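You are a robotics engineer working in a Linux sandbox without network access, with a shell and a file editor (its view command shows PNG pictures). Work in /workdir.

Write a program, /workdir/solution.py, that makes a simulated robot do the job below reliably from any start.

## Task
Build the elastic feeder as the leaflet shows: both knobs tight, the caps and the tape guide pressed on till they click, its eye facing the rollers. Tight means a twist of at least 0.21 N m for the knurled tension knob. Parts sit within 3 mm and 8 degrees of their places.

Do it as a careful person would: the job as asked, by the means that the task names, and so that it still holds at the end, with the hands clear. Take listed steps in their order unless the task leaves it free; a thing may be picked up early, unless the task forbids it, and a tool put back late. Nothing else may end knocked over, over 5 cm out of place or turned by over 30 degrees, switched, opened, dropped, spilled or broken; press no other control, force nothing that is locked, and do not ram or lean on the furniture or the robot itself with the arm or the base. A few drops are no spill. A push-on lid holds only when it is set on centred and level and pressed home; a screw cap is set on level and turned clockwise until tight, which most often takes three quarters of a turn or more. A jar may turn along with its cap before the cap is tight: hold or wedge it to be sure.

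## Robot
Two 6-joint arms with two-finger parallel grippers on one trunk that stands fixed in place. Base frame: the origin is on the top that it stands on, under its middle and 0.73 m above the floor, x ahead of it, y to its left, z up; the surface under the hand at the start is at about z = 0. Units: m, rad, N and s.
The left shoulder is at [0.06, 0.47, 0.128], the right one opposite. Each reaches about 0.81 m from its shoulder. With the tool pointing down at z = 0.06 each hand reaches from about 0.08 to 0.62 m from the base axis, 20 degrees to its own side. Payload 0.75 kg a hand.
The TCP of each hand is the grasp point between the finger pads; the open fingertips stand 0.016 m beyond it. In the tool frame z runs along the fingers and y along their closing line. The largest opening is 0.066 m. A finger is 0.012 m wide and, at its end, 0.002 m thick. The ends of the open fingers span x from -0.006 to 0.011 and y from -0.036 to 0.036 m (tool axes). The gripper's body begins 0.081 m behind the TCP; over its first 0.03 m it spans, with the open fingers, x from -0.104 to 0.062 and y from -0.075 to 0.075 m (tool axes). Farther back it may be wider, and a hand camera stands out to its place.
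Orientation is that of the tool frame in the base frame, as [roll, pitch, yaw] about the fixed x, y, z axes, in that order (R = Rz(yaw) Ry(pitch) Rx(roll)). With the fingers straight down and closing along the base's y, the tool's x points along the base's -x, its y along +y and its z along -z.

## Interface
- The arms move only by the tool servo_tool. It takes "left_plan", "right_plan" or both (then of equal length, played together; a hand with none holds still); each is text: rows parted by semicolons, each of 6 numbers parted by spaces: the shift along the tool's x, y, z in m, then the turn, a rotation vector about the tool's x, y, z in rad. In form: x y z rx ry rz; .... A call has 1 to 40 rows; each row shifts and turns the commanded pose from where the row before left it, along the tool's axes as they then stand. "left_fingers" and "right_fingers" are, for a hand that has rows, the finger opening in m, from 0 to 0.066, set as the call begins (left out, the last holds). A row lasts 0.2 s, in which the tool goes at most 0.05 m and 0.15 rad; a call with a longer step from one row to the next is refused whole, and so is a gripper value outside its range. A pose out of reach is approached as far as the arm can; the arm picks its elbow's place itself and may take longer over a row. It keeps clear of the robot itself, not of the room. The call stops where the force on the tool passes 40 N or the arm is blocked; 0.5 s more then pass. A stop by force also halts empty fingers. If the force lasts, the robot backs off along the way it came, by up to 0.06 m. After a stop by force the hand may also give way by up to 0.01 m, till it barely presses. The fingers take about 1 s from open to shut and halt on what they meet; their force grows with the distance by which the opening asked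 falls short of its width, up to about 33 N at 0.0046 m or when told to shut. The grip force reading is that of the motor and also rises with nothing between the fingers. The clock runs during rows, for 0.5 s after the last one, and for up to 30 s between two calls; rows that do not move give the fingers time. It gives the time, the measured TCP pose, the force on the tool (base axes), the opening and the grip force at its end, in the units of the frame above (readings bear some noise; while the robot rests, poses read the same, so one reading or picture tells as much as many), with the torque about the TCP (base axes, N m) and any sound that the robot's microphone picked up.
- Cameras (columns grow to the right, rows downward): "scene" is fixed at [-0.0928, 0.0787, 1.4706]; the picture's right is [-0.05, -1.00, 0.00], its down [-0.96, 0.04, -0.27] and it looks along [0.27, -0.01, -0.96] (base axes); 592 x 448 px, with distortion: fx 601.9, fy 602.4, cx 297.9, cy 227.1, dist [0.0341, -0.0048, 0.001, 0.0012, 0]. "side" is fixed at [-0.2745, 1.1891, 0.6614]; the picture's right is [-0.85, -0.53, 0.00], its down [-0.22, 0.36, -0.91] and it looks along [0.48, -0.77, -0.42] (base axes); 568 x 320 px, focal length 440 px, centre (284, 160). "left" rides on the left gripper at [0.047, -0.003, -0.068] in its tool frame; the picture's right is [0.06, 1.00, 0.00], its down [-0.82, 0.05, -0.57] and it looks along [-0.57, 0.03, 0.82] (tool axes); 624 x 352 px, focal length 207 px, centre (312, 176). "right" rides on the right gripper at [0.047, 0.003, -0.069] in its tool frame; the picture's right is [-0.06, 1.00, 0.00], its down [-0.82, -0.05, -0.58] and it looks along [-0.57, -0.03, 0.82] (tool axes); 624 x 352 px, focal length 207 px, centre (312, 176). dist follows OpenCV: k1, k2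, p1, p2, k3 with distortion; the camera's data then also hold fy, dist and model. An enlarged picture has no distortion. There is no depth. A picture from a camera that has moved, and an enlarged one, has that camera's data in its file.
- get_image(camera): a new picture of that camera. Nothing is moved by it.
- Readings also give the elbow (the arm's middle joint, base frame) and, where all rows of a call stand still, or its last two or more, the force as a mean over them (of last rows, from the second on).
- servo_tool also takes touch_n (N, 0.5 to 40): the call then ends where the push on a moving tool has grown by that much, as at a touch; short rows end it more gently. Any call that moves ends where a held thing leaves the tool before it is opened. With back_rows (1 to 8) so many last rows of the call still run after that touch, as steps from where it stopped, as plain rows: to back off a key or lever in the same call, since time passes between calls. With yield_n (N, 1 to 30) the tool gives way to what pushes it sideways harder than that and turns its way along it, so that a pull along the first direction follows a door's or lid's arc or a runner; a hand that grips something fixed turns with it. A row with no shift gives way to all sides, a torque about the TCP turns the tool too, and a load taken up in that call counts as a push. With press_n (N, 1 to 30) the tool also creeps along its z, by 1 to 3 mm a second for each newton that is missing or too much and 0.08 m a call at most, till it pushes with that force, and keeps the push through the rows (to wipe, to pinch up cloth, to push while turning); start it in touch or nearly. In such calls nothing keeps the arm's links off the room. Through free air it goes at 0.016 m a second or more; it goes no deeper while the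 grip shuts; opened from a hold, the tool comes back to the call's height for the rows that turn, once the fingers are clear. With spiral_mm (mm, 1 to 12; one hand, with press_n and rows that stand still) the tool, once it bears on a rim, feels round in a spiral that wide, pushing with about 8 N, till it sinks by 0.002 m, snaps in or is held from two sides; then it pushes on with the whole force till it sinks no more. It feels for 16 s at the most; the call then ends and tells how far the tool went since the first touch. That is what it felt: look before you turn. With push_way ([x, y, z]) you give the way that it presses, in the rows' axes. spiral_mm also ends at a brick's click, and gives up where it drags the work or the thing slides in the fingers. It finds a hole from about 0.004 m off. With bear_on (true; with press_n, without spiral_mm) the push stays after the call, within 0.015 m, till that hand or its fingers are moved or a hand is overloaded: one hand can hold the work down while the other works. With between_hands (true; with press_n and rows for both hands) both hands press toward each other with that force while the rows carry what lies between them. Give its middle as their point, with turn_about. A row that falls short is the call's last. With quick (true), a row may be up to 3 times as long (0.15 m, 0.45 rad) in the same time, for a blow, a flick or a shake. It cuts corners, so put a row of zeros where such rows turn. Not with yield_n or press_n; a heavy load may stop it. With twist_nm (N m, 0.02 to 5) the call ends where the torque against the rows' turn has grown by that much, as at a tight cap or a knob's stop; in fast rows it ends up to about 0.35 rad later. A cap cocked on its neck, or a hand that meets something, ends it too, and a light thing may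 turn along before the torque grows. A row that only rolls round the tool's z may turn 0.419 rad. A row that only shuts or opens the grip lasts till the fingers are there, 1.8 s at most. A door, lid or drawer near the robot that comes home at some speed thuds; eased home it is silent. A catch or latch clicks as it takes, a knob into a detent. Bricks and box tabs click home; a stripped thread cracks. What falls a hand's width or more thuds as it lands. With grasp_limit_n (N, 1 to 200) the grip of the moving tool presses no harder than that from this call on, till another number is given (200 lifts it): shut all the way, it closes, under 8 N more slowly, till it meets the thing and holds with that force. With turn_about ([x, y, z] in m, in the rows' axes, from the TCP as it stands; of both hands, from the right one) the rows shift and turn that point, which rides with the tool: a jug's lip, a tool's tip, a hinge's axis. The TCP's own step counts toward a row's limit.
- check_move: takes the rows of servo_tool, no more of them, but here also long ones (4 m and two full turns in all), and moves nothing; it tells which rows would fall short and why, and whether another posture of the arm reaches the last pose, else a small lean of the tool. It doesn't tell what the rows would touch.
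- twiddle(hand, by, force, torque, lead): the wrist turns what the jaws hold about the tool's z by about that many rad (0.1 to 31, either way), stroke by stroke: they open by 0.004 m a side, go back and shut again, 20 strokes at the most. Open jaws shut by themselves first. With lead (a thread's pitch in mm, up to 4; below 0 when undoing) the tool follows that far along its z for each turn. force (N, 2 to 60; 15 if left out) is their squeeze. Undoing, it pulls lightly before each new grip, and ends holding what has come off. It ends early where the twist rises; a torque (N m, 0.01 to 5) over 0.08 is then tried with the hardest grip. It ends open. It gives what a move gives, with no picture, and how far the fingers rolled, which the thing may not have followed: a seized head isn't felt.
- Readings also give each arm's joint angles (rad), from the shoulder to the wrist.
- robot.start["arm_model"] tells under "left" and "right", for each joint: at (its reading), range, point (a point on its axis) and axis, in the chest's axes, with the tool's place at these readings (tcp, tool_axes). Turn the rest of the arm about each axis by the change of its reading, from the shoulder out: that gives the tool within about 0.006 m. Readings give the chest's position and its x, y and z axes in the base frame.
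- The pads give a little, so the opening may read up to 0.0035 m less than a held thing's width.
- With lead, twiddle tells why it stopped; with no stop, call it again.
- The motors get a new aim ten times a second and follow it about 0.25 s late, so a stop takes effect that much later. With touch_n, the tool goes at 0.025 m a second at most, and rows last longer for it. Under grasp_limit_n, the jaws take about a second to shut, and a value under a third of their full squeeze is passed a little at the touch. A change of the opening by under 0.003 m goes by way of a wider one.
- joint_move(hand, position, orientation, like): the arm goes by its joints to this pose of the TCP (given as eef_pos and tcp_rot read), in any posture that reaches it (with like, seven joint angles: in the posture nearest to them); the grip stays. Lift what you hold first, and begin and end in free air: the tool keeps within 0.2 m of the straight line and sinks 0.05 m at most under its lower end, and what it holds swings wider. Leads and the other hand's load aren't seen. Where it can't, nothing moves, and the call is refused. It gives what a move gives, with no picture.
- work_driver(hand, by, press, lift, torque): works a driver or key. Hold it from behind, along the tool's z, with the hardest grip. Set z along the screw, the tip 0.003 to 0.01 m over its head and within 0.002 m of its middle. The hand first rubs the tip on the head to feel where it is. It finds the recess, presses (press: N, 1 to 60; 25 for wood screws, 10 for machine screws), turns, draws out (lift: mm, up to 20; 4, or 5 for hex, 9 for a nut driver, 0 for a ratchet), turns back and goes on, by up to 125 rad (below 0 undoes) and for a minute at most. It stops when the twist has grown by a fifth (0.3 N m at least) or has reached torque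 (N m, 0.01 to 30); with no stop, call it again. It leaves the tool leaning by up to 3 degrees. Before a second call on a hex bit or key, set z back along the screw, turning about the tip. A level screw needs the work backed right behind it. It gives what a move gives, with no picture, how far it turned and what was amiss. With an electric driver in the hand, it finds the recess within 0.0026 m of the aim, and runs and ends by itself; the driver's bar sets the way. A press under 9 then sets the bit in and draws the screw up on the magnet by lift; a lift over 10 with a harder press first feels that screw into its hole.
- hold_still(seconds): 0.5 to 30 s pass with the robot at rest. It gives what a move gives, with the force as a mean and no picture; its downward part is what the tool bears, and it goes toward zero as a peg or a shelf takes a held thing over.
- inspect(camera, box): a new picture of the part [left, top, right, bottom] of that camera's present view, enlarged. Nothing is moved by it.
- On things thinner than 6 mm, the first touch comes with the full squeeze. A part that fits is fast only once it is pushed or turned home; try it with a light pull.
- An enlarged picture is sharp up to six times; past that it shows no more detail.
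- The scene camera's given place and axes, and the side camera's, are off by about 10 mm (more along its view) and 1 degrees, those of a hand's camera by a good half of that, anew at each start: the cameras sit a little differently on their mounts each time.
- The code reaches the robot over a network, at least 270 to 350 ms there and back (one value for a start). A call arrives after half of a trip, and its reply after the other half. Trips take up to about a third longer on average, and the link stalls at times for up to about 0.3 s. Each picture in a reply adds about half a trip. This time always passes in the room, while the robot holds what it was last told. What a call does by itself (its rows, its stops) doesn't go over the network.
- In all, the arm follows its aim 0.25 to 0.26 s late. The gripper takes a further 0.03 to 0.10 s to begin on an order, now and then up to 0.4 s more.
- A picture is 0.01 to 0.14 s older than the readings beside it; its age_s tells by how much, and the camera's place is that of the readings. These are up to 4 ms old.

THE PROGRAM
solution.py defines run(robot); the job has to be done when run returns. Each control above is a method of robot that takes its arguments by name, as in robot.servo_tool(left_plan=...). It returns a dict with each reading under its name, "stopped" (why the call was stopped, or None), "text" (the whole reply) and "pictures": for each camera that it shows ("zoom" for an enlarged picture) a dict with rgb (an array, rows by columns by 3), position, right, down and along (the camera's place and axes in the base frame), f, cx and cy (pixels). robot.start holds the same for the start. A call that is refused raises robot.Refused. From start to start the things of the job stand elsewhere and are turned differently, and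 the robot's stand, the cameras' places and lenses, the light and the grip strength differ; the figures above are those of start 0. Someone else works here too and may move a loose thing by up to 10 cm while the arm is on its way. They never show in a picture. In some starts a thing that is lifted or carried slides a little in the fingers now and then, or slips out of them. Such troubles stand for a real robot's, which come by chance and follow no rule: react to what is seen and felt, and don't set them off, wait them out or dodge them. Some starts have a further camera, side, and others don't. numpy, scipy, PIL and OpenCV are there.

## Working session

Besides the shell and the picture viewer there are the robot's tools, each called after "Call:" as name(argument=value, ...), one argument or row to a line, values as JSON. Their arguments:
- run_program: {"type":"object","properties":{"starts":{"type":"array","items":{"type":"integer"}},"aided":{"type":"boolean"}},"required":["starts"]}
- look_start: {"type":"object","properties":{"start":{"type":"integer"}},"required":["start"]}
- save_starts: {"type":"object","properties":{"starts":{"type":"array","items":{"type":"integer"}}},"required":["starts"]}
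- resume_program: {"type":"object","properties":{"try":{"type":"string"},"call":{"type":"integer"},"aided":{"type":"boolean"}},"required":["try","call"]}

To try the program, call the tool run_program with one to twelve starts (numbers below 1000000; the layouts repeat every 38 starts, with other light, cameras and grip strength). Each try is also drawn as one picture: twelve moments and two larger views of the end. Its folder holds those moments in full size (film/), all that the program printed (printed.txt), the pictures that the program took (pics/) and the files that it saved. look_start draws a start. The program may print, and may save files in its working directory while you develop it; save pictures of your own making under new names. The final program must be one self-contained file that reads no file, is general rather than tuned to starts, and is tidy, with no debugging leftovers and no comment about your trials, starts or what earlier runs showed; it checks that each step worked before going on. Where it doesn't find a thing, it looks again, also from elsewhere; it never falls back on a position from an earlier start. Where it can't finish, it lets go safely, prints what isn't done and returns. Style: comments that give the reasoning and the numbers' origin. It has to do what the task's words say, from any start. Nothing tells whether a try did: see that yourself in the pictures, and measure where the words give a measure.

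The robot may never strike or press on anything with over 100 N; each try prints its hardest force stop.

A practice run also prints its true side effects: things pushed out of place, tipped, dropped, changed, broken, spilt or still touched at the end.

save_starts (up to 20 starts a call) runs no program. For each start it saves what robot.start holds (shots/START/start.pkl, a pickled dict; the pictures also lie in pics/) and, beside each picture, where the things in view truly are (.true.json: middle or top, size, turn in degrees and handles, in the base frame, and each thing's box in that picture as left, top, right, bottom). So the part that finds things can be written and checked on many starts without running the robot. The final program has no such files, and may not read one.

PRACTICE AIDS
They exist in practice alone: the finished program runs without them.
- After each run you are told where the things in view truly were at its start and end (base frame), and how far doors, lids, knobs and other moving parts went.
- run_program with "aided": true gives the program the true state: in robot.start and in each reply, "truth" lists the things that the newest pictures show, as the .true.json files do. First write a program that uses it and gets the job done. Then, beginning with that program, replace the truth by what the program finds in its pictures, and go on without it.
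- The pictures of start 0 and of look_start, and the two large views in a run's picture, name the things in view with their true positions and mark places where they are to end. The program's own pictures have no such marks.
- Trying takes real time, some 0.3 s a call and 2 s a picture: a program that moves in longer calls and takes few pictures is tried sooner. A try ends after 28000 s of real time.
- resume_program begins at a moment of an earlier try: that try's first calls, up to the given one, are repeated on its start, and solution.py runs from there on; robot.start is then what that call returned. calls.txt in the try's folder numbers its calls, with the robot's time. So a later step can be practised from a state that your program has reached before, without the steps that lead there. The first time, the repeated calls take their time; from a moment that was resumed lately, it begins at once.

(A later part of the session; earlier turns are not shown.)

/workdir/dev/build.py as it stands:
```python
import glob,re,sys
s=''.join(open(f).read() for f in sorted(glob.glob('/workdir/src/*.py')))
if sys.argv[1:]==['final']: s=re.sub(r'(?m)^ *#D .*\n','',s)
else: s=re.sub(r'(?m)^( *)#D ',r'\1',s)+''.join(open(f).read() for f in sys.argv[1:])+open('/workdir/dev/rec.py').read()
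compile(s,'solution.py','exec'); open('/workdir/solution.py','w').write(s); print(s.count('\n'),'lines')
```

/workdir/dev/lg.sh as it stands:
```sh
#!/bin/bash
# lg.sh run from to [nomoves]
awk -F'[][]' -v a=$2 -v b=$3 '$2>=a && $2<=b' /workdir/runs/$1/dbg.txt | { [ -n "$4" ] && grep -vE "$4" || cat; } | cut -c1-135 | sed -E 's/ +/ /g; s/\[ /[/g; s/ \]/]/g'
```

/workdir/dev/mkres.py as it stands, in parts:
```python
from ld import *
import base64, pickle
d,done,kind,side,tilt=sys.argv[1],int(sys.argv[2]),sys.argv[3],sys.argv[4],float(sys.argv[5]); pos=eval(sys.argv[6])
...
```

Call:
resume_program(
  try="041_start317",
  call=515,
)

```text
start 317: the program crashed; ended at 748 s after 0 calls; force stops 0; side effects: fd spool1 is still touched; picture: runs/043_start317/film.png
truly, at the start (base frame, m): feeder base middle [0.281, -0.073, 0.052], turned -87.0 degrees; brake pad middle [0.21, 0.172, 0.004], turned 176.0 degrees; spool plate middle [0.4, 0.157, 0.005], turned 179.0 degrees; black elastic spool middle [0.221, 0.342, 0.026], turned 60.0 degrees; spool collar middle [0.33, 0.143, 0.006], turned 15.0 degrees; brake pad middle [0.451, 0.075, 0.004], turned 61.0 degrees; spool plate middle [0.573, 0.34, 0.005], turned -134.0 degrees; white elastic spool middle [0.394, 0.44, 0.026], turned -161.0 degrees; spool collar middle [0.394, 0.343, 0.006], turned -56.0 degrees; small roller middle [0.219, -0.428, 0.015], turned -32.0 degrees; large roller middle [0.299, -0.43, 0.015], turned -118.0 degrees; small roller middle [0.469, -0.122, 0.015], turned -45.0 degrees; roller bridge middle [0.529, -0.4, 0.005], turned -173.0 degrees; knurled tension knob middle [0.399, -0.031, 0.008], turned 13.0 degrees; knurled tension knob middle [0.366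, -0.371, 0.008], turned -74.0 degrees; pin cap middle [0.596, -0.251, 0.009], turned 88.0 degrees
truly, at the end (base frame, m): feeder base middle [0.281, -0.073, 0.052], turned -87.0 degrees; brake pad middle [0.288, 0.026, 0.017], turned 168.0 degrees; spool plate middle [0.292, -0.055, 0.026], turned 160.0 degrees; black elastic spool middle [0.287, 0.026, 0.056], turned 24.0 degrees; spool collar middle [0.33, 0.143, 0.006], turned 15.0 degrees; brake pad middle [0.292, -0.054, 0.017], turned 87.0 degrees; spool plate middle [0.288, 0.025, 0.026], turned 157.0 degrees; white elastic spool middle [0.285, -0.052, 0.138], turned 146.0 degrees; spool collar middle [0.394, 0.343, 0.006], turned -56.0 degrees; small roller middle [0.326, -0.134, 0.028], turned -19.0 degrees; large roller middle [0.284, -0.136, 0.028], turned -86.0 degrees; small roller middle [0.241, -0.139, 0.028], turned -33.0 degrees; roller bridge middle [0.283, -0.136, 0.048], turned 93.0 degrees; knurled tension knob middle [0.399, -0.031, 0.008], turned 13.0 degrees; knurled tension knob middle [0.366, -0.371, 0.008], turned -74.0 degrees; pin cap middle [0.326, -0.135, 0.061], turned -131.0 degrees
AAAAAAAADwP5R0lGJoM2g2QwQCtkE/lIaUUpRdlEe/2suywAAAAGF0lCiMBmNvbGxhcpRoA2gGSwCFlGgIh5RSlChLAUsESwSGlGgQiUOAAAAAAAAA8D8AAAAAAAAAgAAAAAAAAAAAkWQ730+N2T8AAAAAAAAAAAAAAAAAAPA/AAAAAAAAAAAeUrgehevVPwAAAAAAAAAAAAAAAAAAAAAAAAAAAADwPwAAAAAAAAAAAAAAAAAAAAAAAAAAAAAAAAAAAAAAAAAAAAAAAAAA8D+UdJRiaDNoNkMErm5eP5SGlFKUXZR0lChoK2gDaAZLAIWUaAiHlFKUKEsBSwRLBIaUaBCJQ4AAAAAAAADwPwAAAAAAAACAAAAAAAAAAABML90kBoHZPwAAAAAAAAAAAAAAAAAA8D8AAAAAAAAAAFZT46WbxKC/AAAAAAAAAAAAAAAAAAAAAAAAAAAAAPA/AAAAAAAAAAAAAAAAAAAAAAAAAAAAAAAAAAAAAAAAAAAAAAAAAADwP5R0lGJoM2g2QwRl4FA/lIaUUpRdlHSUKGhJaANoBksAhZRoCIeUUpQoSwFLBEsEhpRoEIlDgAAAAAAAAPA/AAAAAAAAAIAAAAAAAAAAAD0dCj5B+dQ/AAAAAAAAAAAAAAAAAADwPwAAAAAAAAAAKC71HtmYwj8AAAAAAAAAAAAAAAAAAAAAAAAAAAAA8D8AAAAAAAAAAAAAAAAAAAAAAAAAAAAAAAAAAAAAAAAAAAAAAAAAAPA/lHSUYmgzaDZDBFnvXT+UhpRSlF2UdJRlaANoBksAhZRoCIeUUpQoSwFLBEsEhpRoEIlDgAAAAAAAAPA/AAAAAAAAAIAAAAAAAAAAAKVwPQrXo+A/AAAAAAAAAAAAAAAAAADwPwAAAAAAAAAAIB+F61G4nj8AAAAAAAAAAAAAAAAAAAAAAAAAAAAA8D8AAAAAAAAAAAAAAAAAAAAAAAAAAAAAAAAAAAAAAAAAAAAAAAAAAPA/lHSUYmgDaAZLAIWUaAiHlFKUKEsBSwRLBIaUaBCJQ4B32DNuNP3vP2MKB5GG5mA/5dS0HA+qmj+A0ELKeDadv7Gl30oO8WG/hqjNReL/7z93Tstz6+BzP2b3X0EEDZE/ay/1bFanmr9+2HPC+xp0v6JvYTAg/e8/gFGEqZDXhz8AAAAAAAAAAAAAAAAAAAAAAAAAAAAAAA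AAAAAAAADwP5R0lGJdlCgoaANoBksAhZRoCIeUUpQoSwFLBEsEhpRoEIlDgOUb7kVSTti/xZ+XV9KA7T+zymO9LmCzP6s3WpI7yNI/6z086bOU7T86u2BSHmjYP8a3mGaUrny/im48wsSJmD813tesYxWiv8foZg7rOrE/SfDNHU3o77+3hylkxI/GPwAAAAAAAAAAAAAAAAAAAAAAAAAAAAAAAAAAAAAAAPA/lHSUYmgDaAZLAIWUaAiHlFKUKEsBSwaFlGgQiUMw4vDNoObf8b8ZPijtmVzhP2LBjHMpv/A/qGsyiEAhsT/n6qn57iH5PwMVETCuOK8/lHSUYmgDaAZLAIWUaAiHlFKUKEsBSwaFlGgQiUMwAAAAAAAA8D8AAAAAAADwvwAAAAAAAPC/AAAAAAAA8L8AAAAAAADwPwAAAAAAAPA/lHSUYmgDaAZLAIWUaAiHlFKUKEsBSwSFlGgQiUMgDAzvP6pMND98xwfhN/AtP6BLnDH0sGW/sOTHllPwXD+UdJRiaANoBksAhZRoCIeUUpQoSwFLA4WUaA2MAmY0lImIh5RSlChLA2gRTk5OSv////9K/////0sAdJRiiUMMp3+kQKgFnUB2e5FAlHSUYnSUKGgDaAZLAIWUaAiHlFKUKEsBSwRLBIaUaBCJQ4DCW2BakP3vv0uXxhOQdJQ/z6wsmh6ljD+bwsQM11PVP/eMuudhUJM/W66DMAPn7z/Y6v5+NWOzv8UAu37UIuC/Ro8ajOinj79vJpGocVCzvwCfwZer5++/8anOv2NO0z8AAAAAAAAAAAAAAAAAAAAAAAAAAAAAAAAAAAAAAADwP5R0lGJoA2gGSwCFlGgIh5RSlChLAUsGhZRoEIlDMFAC1aVzqrK/iSf5bNWJ0L+rD3Jnip75P6rteuxDD7S/QrXr/9mS/D9gSX7bT+6xv5R0lGJoA2gGSwCFlGgIh5RSlChLAUsGhZRoEIlDMAAAAAAAAPA/AAAAAAAA8D8AAAAAAADwPwAAAAAAAPA/AAAAAAAA8L8AAAAAAADwP5R0lGJoA2gGSwCFlGgIh5RSlChLAUsEhZRoEIlDIHaQ+zCeMkO/4BZL0oCl/L4ZyX3dNdtjv21JanmRilq/lHSUYmgDaAZLAIWUaAiHlFKUKEsBSwOFlGiWiUMMlpGmQBXgnkCTKZNAlHSUYnSUZXSULg=='))
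       ^^^^^^
NameError: name 'pickle' is not defined. Did you forget to import 'pickle'?
```

```bash
cd /workdir/dev && ./lg.sh 043_start317 0 45 'base '; python mkres.py 038_start327 12 spool left 0.24 '(.235,.315)'; cd ..; python dev/build.py dev/x20.py
```

```text
2484 linesawk: fatal: cannot open file `/workdir/runs/043_start317/dbg.txt' for reading: No such file or directory
```

Call:
resume_program(
  try="038_start327",
  call=526,
)

```text
start 327: the program crashed; ended at 835 s after 0 calls; force stops 0; side effects: fd spool1 is still touched; picture: runs/044_start327/film.png
truly, at the start (base frame, m): feeder base middle [0.246, -0.054, 0.052], turned 153.0 degrees; brake pad middle [0.227, 0.213, 0.004], turned -65.0 degrees; spool plate middle [0.382, 0.32, 0.005], turned -67.0 degrees; black elastic spool middle [0.614, 0.292, 0.026], turned 88.0 degrees; spool collar middle [0.453, 0.019, 0.006], turned 91.0 degrees; brake pad middle [0.299, 0.134, 0.004], turned 116.0 degrees; spool plate middle [0.164, 0.122, 0.005], turned 113.0 degrees; white elastic spool middle [0.23, 0.318, 0.026], turned 6.0 degrees; spool collar middle [0.472, 0.349, 0.006], turned 71.0 degrees; small roller middle [0.383, 0.114, 0.015], turned -127.0 degrees; large roller middle [0.214, -0.452, 0.015], turned -50.0 degrees; small roller middle [0.339, -0.344, 0.015], turned -88.0 degrees; roller bridge middle [0.578, -0.4, 0.005], turned -153.0 degrees; knurled tension knob middle [0.316, -0.295, 0.008], turned -82.0 degrees; knurled tension knob middle [0.47, -0.364, 0.008], turned 163.0 degrees; pin cap middle [0.316, -0.23, 0.009], turned -47.0 degrees
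truly, at the end (base frame, m): feeder base middle [0.246, -0.054, 0.052], turned 153.0 degrees; brake pad middle [0.257, -0.073, 0.017], turned -102.0 degrees; spool plate middle [0.257, -0.073, 0.026], turned -104.0 degrees; black elastic spool middle [0.328, -0.109, 0.056], turned 57.0 degrees; spool collar middle [0.453, 0.019, 0.006], turned 91.0 degrees; brake pad middle [0.327, -0.11, 0.017], turned 137.0 degrees; spool plate middle [0.328, -0.109, 0.026], turned 86.0 degrees; white elastic spool middle [0.244, -0.06, 0.146], turned -98.0 degrees; spool collar middle [0.472, 0.349, 0.006], turned 71.0 degrees; small roller middle [0.209, 0.013, 0.028], turned -144.0 degrees; large roller middle [0.19, -0.025, 0.028], turned 57.0 degrees; small roller middle [0.17, -0.061, 0.028], turned -35.0 degrees; roller bridge middle [0.19, -0.025, 0.048], turned -27.0 degrees; knurled tension knob middle [0.316, -0.295, 0.008], turned -82.0 degrees; knurled tension knob middle [0.47, -0.364, 0.008], turned 163.0 degrees; pin cap middle [0.209, 0.013, 0.061], turned -14.0 degrees
R0lGJoM2g2QwRgyjU/lIaUUpRdlChHv+DbAIAAAABHv+Hw9OAAAABldJQojAZjb2xsYXKUaANoBksAhZRoCIeUUpQoSwFLBEsEhpRoEIlDgAAAAAAAAPA/AAAAAAAAAIAAAAAAAAAAAL4kBoGVQ90/AAAAAAAAAAAAAAAAAADwPwAAAAAAAAAAEBQEVg4tkj8AAAAAAAAAAAAAAAAAAAAAAAAAAAAA8D8AAAAAAAAAAAAAAAAAAAAAAAAAAAAAAAAAAAAAAAAAAAAAAAAAAPA/lHSUYmgzaDZDBF8+Wz+UhpRSlF2UdJQoaCtoA2gGSwCFlGgIh5RSlChLAUsESwSGlGgQiUOAAAAAAAAA8D8AAAAAAAAAgAAAAAAAAAAAEAaBlUOL1D8AAAAAAAAAAAAAAAAAAPA/AAAAAAAAAAApX7pJDALTvwAAAAAAAAAAAAAAAAAAAAAAAAAAAADwPwAAAAAAAAAAAAAAAAAAAAAAAAAAAAAAAAAAAAAAAAAAAAAAAAAA8D+UdJRiaDNoNkMET/1aP5SGlFKUXZR0lChoSWgDaAZLAIWUaAiHlFKUKEsBSwRLBIaUaBCJQ4AAAAAAAADwPwAAAAAAAACAAAAAAAAAAAApF2FOTYLePwAAAAAAAAAAAAAAAAAA8D8AAAAAAAAAAGKVRqOPI9Y/AAAAAAAAAAAAAAAAAAAAAAAAAAAAAPA/AAAAAAAAAAAAAAAAAAAAAAAAAAAAAAAAAAAAAAAAAAAAAAAAAADwP5R0lGJoM2g2QwQ+E1k/lIaUUpRdlHSUZWgDaAZLAIWUaAiHlFKUKEsBSwRLBIaUaBCJQ4AAAAAAAADwPwAAAAAAAACAAAAAAAAAAAClcD0K16PgPwAAAAAAAAAAAAAAAAAA8D8AAAAAAAAAAMATrkfheoS/AAAAAAAAAAAAAAAAAAAAAAAAAAAAAPA/AAAAAAAAAAAAAAAAAAAAAAAAAAAAAAAAAAAAAAAAAAAAAAAAAADwP5R0lGJoA2gGSwCFlGgIh5RSlChLAUsESwSGlGgQiUOAWjyNr67/7z9+wDE5TQtdP66kFXpeqoE/APDBTyiPc78EhAAFJudfvwltAXlN/u8/wsVEn6e/lD8wGk6NTDKCvyghEpWZloG//EKSD9rDlL8ojQ5qA/7vP4BipfTLGIk/AAAAAAAAAAAAAAAAAAAAAAAAAAAAAAAAAAAAAAAA8D+UdJRiXZQoKGgDaAZLAIWUaAiHlFKUKEsBSwRLBIaUaBCJQ4B4nvvT1RPWv8zTqrTIf+0/kLMYPbqbxj9DKpnD9E7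VP9OW0VphxOo/KMvk6nnJ2D/AH5m3KNDYv2/0vngfwru/Bv2sp4NA27+Urr6jiKyMP6ZK+MNT8+y/x3yVSac/xD8AAAAAAAAAAAAAAAAAAAAAAAAAAAAAAAAAAAAAAADwP5R0lGJoA2gGSwCFlGgIh5RSlChLAUsGhZRoEIlDMBGlOhNtGfK/r7PR1lC/6T/rKrgpD3XkP/1vQ0/YVIG/jl3Bs71e9D9mbeyAMkeqP5R0lGJoA2gGSwCFlGgIh5RSlChLAUsGhZRoEIlDMAAAAAAAAPA/AAAAAAAA8D8AAAAAAADwvwAAAAAAAPA/AAAAAAAA8D8AAAAAAADwv5R0lGJoA2gGSwCFlGgIh5RSlChLAUsEhZRoEIlDIL5MHU2P7EY/3Ga9ommCQT9g60PKejNZv/QyrpVOwzA/lHSUYmgDaAZLAIWUaAiHlFKUKEsBSwOFlGgNjAJmNJSJiIeUUpQoSwNoEU5OTkr/////Sv////9LAHSUYolDDFxKoUCP65lAkgqNQJR0lGJ0lChoA2gGSwCFlGgIh5RSlChLAUsESwSGlGgQiUOAxdTWojD7778yZqjmJtqgPy9PUwvufoO/YFDQCEkH1T8XYtxjDqKgP+jztxdr9O8/vuHnRa2KpT88fuFnIaXfv+RVwxTsTYY/1gH7judepT/PE6XjX/jvv4cUqkdwHdM/AAAAAAAAAAAAAAAAAAAAAAAAAAAAAAAAAAAAAAAA8D+UdJRiaANoBksAhZRoCIeUUpQoSwFLBoWUaBCJQzCbupOqcQPAvw5t2kRzrdC/VKTf0W7I+T9bPtt5XmymP4H2nnCV/vw/JpcSCyKFtr+UdJRiaANoBksAhZRoCIeUUpQoSwFLBoWUaBCJQzAAAAAAAADwPwAAAAAAAPA/AAAAAAAA8D8AAAAAAADwvwAAAAAAAPC/AAAAAAAA8D+UdJRiaANoBksAhZRoCIeUUpQoSwFLBIWUaBCJQyBMwhbo0D5MP/PlSUHHUkA/sBKqB99NaL/Xu/bTBflvP5R0lGJoA2gGSwCFlGgIh5RSlChLAUsDhZRololDDDQPo0D2nZtA5LqOQJR0lGJ0lGV0lC4='))
       ^^^^^^
NameError: name 'pickle' is not defined. Did you forget to import 'pickle'?
```

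```bash
cd /workdir/dev && ./lg.sh 044_start327 0 40 'base '; ./lg.sh 044_start327 41 400 'base |\. [lr] |load|offset'; cd ..; python dev/build.py final
```

```text
2392 lines
awk: fatal: cannot open file `/workdir/runs/044_start327/dbg.txt' for reading: No such file or directory
awk: fatal: cannot open file `/workdir/runs/044_start327/dbg.txt' for reading: No such file or directory
```

```bash
cd /workdir/dev && ls ../runs | tail -4 && sed -i 's/^import base64$/import base64, pickle/' mkres.py && python mkres.py 041_start317 12 spool left 0.24 '(.399,.44)' && cd .. && python dev/build.py dev/x20.py && cd /tmp && python -c "
import sys; sys.path.insert(0,'/workdir'); import solution; print('imports')" 2>&1 | cut -c1-200 | tail -3
```

```text
042_start341
042_start342
043_start317
044_start327
2484 lines
imports
```

Call:
resume_program(
  try="041_start317",
  call=515,
)

```text
start 317: the program ran to its end; ended at 856 s after 64 calls; force stops 0; side effects: none; picture: runs/045_start317/film.png
truly, at the start (base frame, m): feeder base middle [0.281, -0.073, 0.052], turned -87.0 degrees; brake pad middle [0.21, 0.172, 0.004], turned 176.0 degrees; spool plate middle [0.4, 0.157, 0.005], turned 179.0 degrees; black elastic spool middle [0.221, 0.342, 0.026], turned 60.0 degrees; spool collar middle [0.33, 0.143, 0.006], turned 15.0 degrees; brake pad middle [0.451, 0.075, 0.004], turned 61.0 degrees; spool plate middle [0.573, 0.34, 0.005], turned -134.0 degrees; white elastic spool middle [0.394, 0.44, 0.026], turned -161.0 degrees; spool collar middle [0.394, 0.343, 0.006], turned -56.0 degrees; small roller middle [0.219, -0.428, 0.015], turned -32.0 degrees; large roller middle [0.299, -0.43, 0.015], turned -118.0 degrees; small roller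 middle [0.469, -0.122, 0.015], turned -45.0 degrees; roller bridge middle [0.529, -0.4, 0.005], turned -173.0 degrees; knurled tension knob middle [0.399, -0.031, 0.008], turned 13.0 degrees; knurled tension knob middle [0.366, -0.371, 0.008], turned -74.0 degrees; pin cap middle [0.596, -0.251, 0.009], turned 88.0 degrees
truly, at the end (base frame, m): feeder base middle [0.281, -0.073, 0.052], turned -87.0 degrees; spool plate middle [0.292, -0.055, 0.026], turned 160.0 degrees; black elastic spool middle [0.287, 0.026, 0.056], turned 24.0 degrees; spool collar middle [0.33, 0.143, 0.006], turned 15.0 degrees; spool plate middle [0.288, 0.025, 0.026], turned 157.0 degrees; white elastic spool middle [0.292, -0.054, 0.056], turned 127.0 degrees; spool collar middle [0.394, 0.343, 0.006], turned -56.0 degrees; small roller middle [0.326, -0.134, 0.028], turned -19.0 degrees; large roller middle [0.284, -0.136, 0.028], turned -86.0 degrees; roller bridge middle [0.283, -0.136, 0.048], turned 93.0 degrees; knurled tension knob middle [0.399, -0.031, 0.008], turned 13.0 degrees; knurled tension knob middle [0.366, -0.371, 0.008], turned -74.0 degrees; pin cap middle [0.326, -0.135, 0.061], turned -131.0 degrees; pin cap middle [0.242, -0.139, 0.061], turned -172.0 degrees; tape guide middle [0.286, -0.193, 0.035], turned 92.0 degrees
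The feeder is built.
```

```bash
cd /workdir/dev && ./lg.sh 045_start317 0 38 'base ' | cut -c1-100; python mkres.py 038_start327 12 spool left 0.24 '(.235,.315)'; cd ..; python dev/build.py dev/x20.py
```

```text
[3] . l 0 [289. -55. 173.] err [0.7 0.4 -4.5] F [-0. -0. -0.] w 53.9 t [0. 0. -3. 2.] 
[4] load spool [11.8 -0. 37.4] moved [-1.4 -0.6 -0.2] [0. -0.2 -0.] 0.22
[5] load spool [2.2 -0.3 32.] moved [6.2 2. 7.3] [-1.5 4.2 0.] 0.29
[6] load spool [20.2 0.7 61.] moved [-17.4 -5.5 2.7] [-5.7 16.9 -0.] 0.77
[6] True
[7] . l 5 [289. -55. 171.] err [0.7 0.7 -6.1] F [-1. 1. -0.] w 53.9 t [0. 0. -3. 2.] 
[8] . r 0 [329. -500. 293.] err [-0.3 0.6 -2.5] F [1. -1. 2.] w 25.8 t [-1. -0. -2. -2.] 
[9] . l 22 [155. 292. 211.] err [0.2 0.6 -2.8] F [1. -0. -2.] w 53.7 t [0. 0. -3. 2.] 
[10] . l 0 [160. 295. 200.] err [-0.2 0.7 0.3] F [-0. -0. 2.] w 53.7 t [0. 0. -3. 2.] 
[12] . l 20 [205. 216. 148.] err [-9.5 29.4 1.9] F [1. -0. -0.] w 0.5 t [0. 0. -3. 2.] stopped in ro
[12] SETBACK the spool slipped out
[13] . l 2 [204. 217. 165.] err [-1.1 1. -5.3] F [0. -0. -3.] w 0.5 t [0. 0. -3. 2.] 
[14] . l 0 [204. 216. 167.] err [-1.6 0. -2.7] F [-0. -2. -0.] w 0.5 t [0. 0. -3. 2.] 
[15] . l 5 [204. 216. 168.] err [-1.2 -0.1 -1.5] F [0. -1. -1.] w 0.5 t [0. 0. -3. 2.] 
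[16] . l 8 [149. 301. 233.] err [-0.1 -0.3 -1.3] F [1. -0. -2.] w 66.0 t [0. 0. -3. 2.] 
[17] . l 0 [154. 303. 221.] err [-0.5 0.4 0.6] F [0. 1. 1.] w 66.0 t [0. 0. -3. 2.] 
[18] new spool [0.173 0.249] 0.72 []
[18] == the white spool on the inner spindle left cost 1.1 direct [0.173 0.249] tilt 0.24 lean 0.0
[19] . l 20 [169. 247. 113.] err [-0.1 0.6 -3.1] F [1. -0. -2.] w 66.0 t [0. 0. -3. 2.] 
[20] . l 0 [175. 248. 104.] err [0.5 -0.8 -0.1] F [-1. 0. 1.] w 66.0 t [0. 0. -3. 2.] 
[23] leans spool [0.54, 0.22] [0.16 0.19 0.19 0.19 0.14 0.18 0.22 0.14 0.16 0.17 0.17 0.17 0.18 0.14
[23] measure spool [1.3 -0.3] yaw 0 z -1.4 0.54
[24] . l 0 [171. 245. 84.] err [-0.2 -0.8 -0.8] F [0. -0. 2.] w 66.0 t [-0. -0. -3. -1.] 
[25] . l 0 [176. 248. 72.] err [-0.3 -0.6 -0.7] F [-1. -1. 2.] w 66.0 t [-0. -0. -3. -1.] 
[26] measure spool [-0.5 0.3] yaw 0 z -0.7 0.59
[27] . l 0 [175. 248. 38.] err [-0.4 -1.1 0.1] F [-0. -1. 2.] w 66.0 t [-0. -0. -3. -1.] 
[28] . l 5 [175. 248. 38.] err [-0.5 -0.8 -0.6] F [-1. -0. 7.] w 53.9 t [-0. -0. -3. -1.] 
[29] load spool [9.3 0.4 37.2] moved [0.3 0.5 0.1] [0.4 -0.5 0.] 0.73
[30] . l 27 [286. -55. 181.] err [-0.7 1.5 -1.9] F [-0. -0. -2.] w 53.8 t [-0. -0. -3. -1.] 
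[31] . l 0 [293. -54. 158.] err [0.4 0.9 -3.3] F [0. 0. 1.] w 53.8 t [-0. -0. -3. -1.] 
[32] load spool [9.6 0.4 37.3] moved [-0.2 -0. -0.2] [-0. 0.1 0.] 0.78
[33] offset [-1.35 -1.48] miss 2.00 over entry 12.2 [-0.2 0.5 0.3]
[34] . l 0 [287. -56. 161.] err [-0.1 0.4 -7.6] F [1. -0. -2.] w 53.8 t [1. -0. -0. 3.] 
[35] . l 0 [294. -55. 148.] err [0.5 -0.3 -1.3] F [-0. 0. -0.] w 53.8 t [1. -0. -0. 3.] 
[36] load spool [9.6 0.4 37.3] moved [-0. 0. 0.] [0. 0. 0.] 0.76
[37] offset [-0.22 -0.95] miss 0.97 over entry 2.4 [-0. 0.6 -0.1]
[38] . l 0 [288. -57. 167.] err [0.7 -0.7 -2.2] F [-0. 2. -3.] w 53.8 t [1. 0. 1. -0.] 
2484 lines
```

Call:
resume_program(
  try="038_start327",
  call=526,
)

```text
start 327: the program ran to its end; ended at 989 s after 93 calls; force stops 0; side effects: none; picture: runs/046_start327/film.png
truly, at the start (base frame, m): feeder base middle [0.246, -0.054, 0.052], turned 153.0 degrees; brake pad middle [0.227, 0.213, 0.004], turned -65.0 degrees; spool plate middle [0.382, 0.32, 0.005], turned -67.0 degrees; black elastic spool middle [0.614, 0.292, 0.026], turned 88.0 degrees; spool collar middle [0.453, 0.019, 0.006], turned 91.0 degrees; brake pad middle [0.299, 0.134, 0.004], turned 116.0 degrees; spool plate middle [0.164, 0.122, 0.005], turned 113.0 degrees; white elastic spool middle [0.23, 0.318, 0.026], turned 6.0 degrees; spool collar middle [0.472, 0.349, 0.006], turned 71.0 degrees; small roller middle [0.383, 0.114, 0.015], turned -127.0 degrees; large roller middle [0.214, -0.452, 0.015], turned -50.0 degrees; small roller middle [0.339, -0.344, 0.015], turned -88.0 degrees; roller bridge middle [0.578, -0.4, 0.005], turned -153.0 degrees; knurled tension knob middle [0.316, -0.295, 0.008], turned -82.0 degrees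; knurled tension knob middle [0.47, -0.364, 0.008], turned 163.0 degrees; pin cap middle [0.316, -0.23, 0.009], turned -47.0 degrees
truly, at the end (base frame, m): feeder base middle [0.246, -0.054, 0.052], turned 153.0 degrees; spool plate middle [0.257, -0.073, 0.026], turned -104.0 degrees; black elastic spool middle [0.328, -0.109, 0.056], turned 57.0 degrees; spool collar middle [0.453, 0.019, 0.006], turned 91.0 degrees; spool plate middle [0.328, -0.109, 0.026], turned 86.0 degrees; white elastic spool middle [0.257, -0.072, 0.056], turned -5.0 degrees; spool collar middle [0.472, 0.349, 0.006], turned 71.0 degrees; large roller middle [0.19, -0.025, 0.028], turned 57.0 degrees; small roller middle [0.17, -0.061, 0.028], turned -35.0 degrees; roller bridge middle [0.19, -0.025, 0.048], turned -27.0 degrees; knurled tension knob middle [0.316, -0.295, 0.008], turned -82.0 degrees; knurled tension knob middle [0.47, -0.364, 0.008], turned 163.0 degrees; pin cap middle [0.209, 0.013, 0.061], turned -14.0 degrees; pin cap middle [0.17, -0.062, 0.061], turned 118.0 degrees; tape guide middle [0.14, 0.001, 0.035], turned 153.0 degrees
The feeder is built.
```

```bash
cd /workdir/dev && ./lg.sh 046_start327 0 28 'base ' | cut -c1-100; ./lg.sh 046_start327 29 400 'base |\. [lr] |load|offset' | cut -c1-100; cd ..; python dev/build.py final; grep -cE '#D|dbg|KEEP' solution.py; awk 'length>130' solution.py
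```

```text
[3] . l 0 [253. -76. 178.] err [1.1 -0.3 -3.4] F [0. 0. 0.] w 54.3 t [1. 1. -2. 0.] 
[4] load spool [10.3 -0.2 37.] moved [0.3 0. 0.6] [-0.1 -0.1 -0.] 0.18
[5] load spool [9.9 -1. 39.2] moved [0.1 1.2 -1.5] [-6.5 -7.8 -0.] 0.3
[6] load spool [31.2 -0.3 55.5] moved [22.4 -18.7 8.2] [-18.7 -22. -0.] 0.32
[7] load spool [-51.5 -0.1 26.5] moved [-13.9 12. -2.1] [15.3 17.9 0.1] 0.24
[8] load spool [43.1 1.2 46.1] moved [-4.5 2.2 -2.2] [5.2 6.1 0.] 0.55
[8] True
[9] . l 5 [254. -75. 175.] err [1.3 0. -6.2] F [-0. 1. -0.] w 54.3 t [1. 1. -2. 0.] 
[10] . r 0 [332. -499. 295.] err [0.3 0.6 -1.] F [0. -0. 2.] w 65.7 t [1. 0. -3. 4.] 
[11] . l 22 [170. 289. 213.] err [0.1 0.4 -1.1] F [0. 0. -3.] w 54.3 t [1. 1. -2. 0.] 
[12] . l 0 [176. 291. 200.] err [0.9 0.2 0.4] F [0. -1. 0.] w 54.3 t [1. 1. -2. 0.] 
[14] . l 13 [228. 184. 147.] err [-0.4 0.6 2.] F [1. 2. -2.] w 54.3 t [1. 1. -2. 0.] 
[15] . l 0 [233. 185. 132.] err [-0.6 -1.2 -1.1] F [-0. -1. 0.] w 54.3 t [1. 1. -2. 0.] 
[16] load spool [42.7 1.4 46.7] moved [0.6 0.4 -0.] [1. -0.1 1.] 0.63
[17] . l 0 [229. 183. 112.] err [0.3 -0.8 0.1] F [-1. -0. -0.] w 54.3 t [1. 1. -1. 0.] 
[18] . l 0 [233. 186. 100.] err [-0.4 -1.6 0.1] F [0. -1. 0.] w 54.3 t [1. 1. -1. 0.] 
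[19] . l 3 [233. 187. 93.] err [-0.1 -0.3 -0.1] F [0. -1. 1.] w 54.3 t [1. 1. -1. 0.] 
[20] . l 3 [233. 187. 88.] err [0. -0.7 0.1] F [0. -1. 0.] w 54.3 t [1. 1. -1. 0.] 
[21] . l 3 [233. 186. 83.] err [-0.1 -1.1 0.2] F [-0. -1. 1.] w 54.3 t [1. 1. -1. 0.] 
[22] . l 3 [233. 187. 77.] err [0. -0.8 -0.5] F [-1. -0. 1.] w 54.3 t [1. 1. -1. 0.] 
[23] . l 3 [234. 186. 73.] err [0.2 -1.8 -0.2] F [-0. -1. 0.] w 54.3 t [1. 1. -1. 0.] 
[24] . l 3 [233. 187. 67.] err [-0.1 -0.4 -0.4] F [0. 0. 0.] w 54.3 t [1. 1. -1. 0.] 
[25] . l 3 [234. 187. 63.] err [0.1 -0.5 0.1] F [-2. -1. 3.] w 54.3 t [1. 1. -1. 0.] 
[26] . l 6 [234. 187. 63.] err [0.5 -0.6 0.] F [-3. 1. 8.] w 54.3 t [1. 1. -1. 0.] 
[27] . l 2 [234. 186. 63.] err [0.7 -0.9 -0.1] F [-2. -1. 5.] w 54.3 t [1. 1. -1. 0.] 
[28] . l 5 [234. 186. 63.] err [0.7 -1. -0.] F [0. 1. -0.] w 65.9 t [1. 1. -1. 0.] 
[29] == the white spool on the inner spindle left cost 1.0 direct [0.24 0.189] tilt 0.24 lean 0.0
[34] leans spool [0.62, 0.23] [0.2 0.2 0.17 0.2 0.19 0.2 0.2 0.21 0.22 0.2 0.2 0.17 0.15 0.19 0.2 0.
[34] measure spool [-0.4 0.1] yaw 0 z 0.3 0.62
[37] measure spool [0.1 0.3] yaw 0 z 0.3 0.67
[41] SETBACK the spool slipped out
[47] new spool [0.25 0.181] 0.78 []
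[47] == the white spool on the inner spindle left cost 1.0 direct [0.25 0.181] tilt 0.24 lean 0.0
[52] leans spool [0.63, 0.24] [0.22 0.21 0.18 0.23 0.19 0.2 0.23 0.23 0.21 0.19 0.22 0.18 0.24 0.2 0
[52] measure spool [0.1 0.3] yaw 0 z -0.1 0.63
[55] measure spool [-0.3 0.3] yaw 0 z 0.2 0.67
[71] entered spool -8.2 
[74] ledge spool 0 1.3
[75] ledge spool 1 -8.1
[80] pressed spool height 0.6 []
[84] on pin spool [0. -1.2 0.3] yaw -0.0 0.67
[85] DONE the white spool on the inner spindle
[92] real 87 cpu 11
2392 lines
0
```

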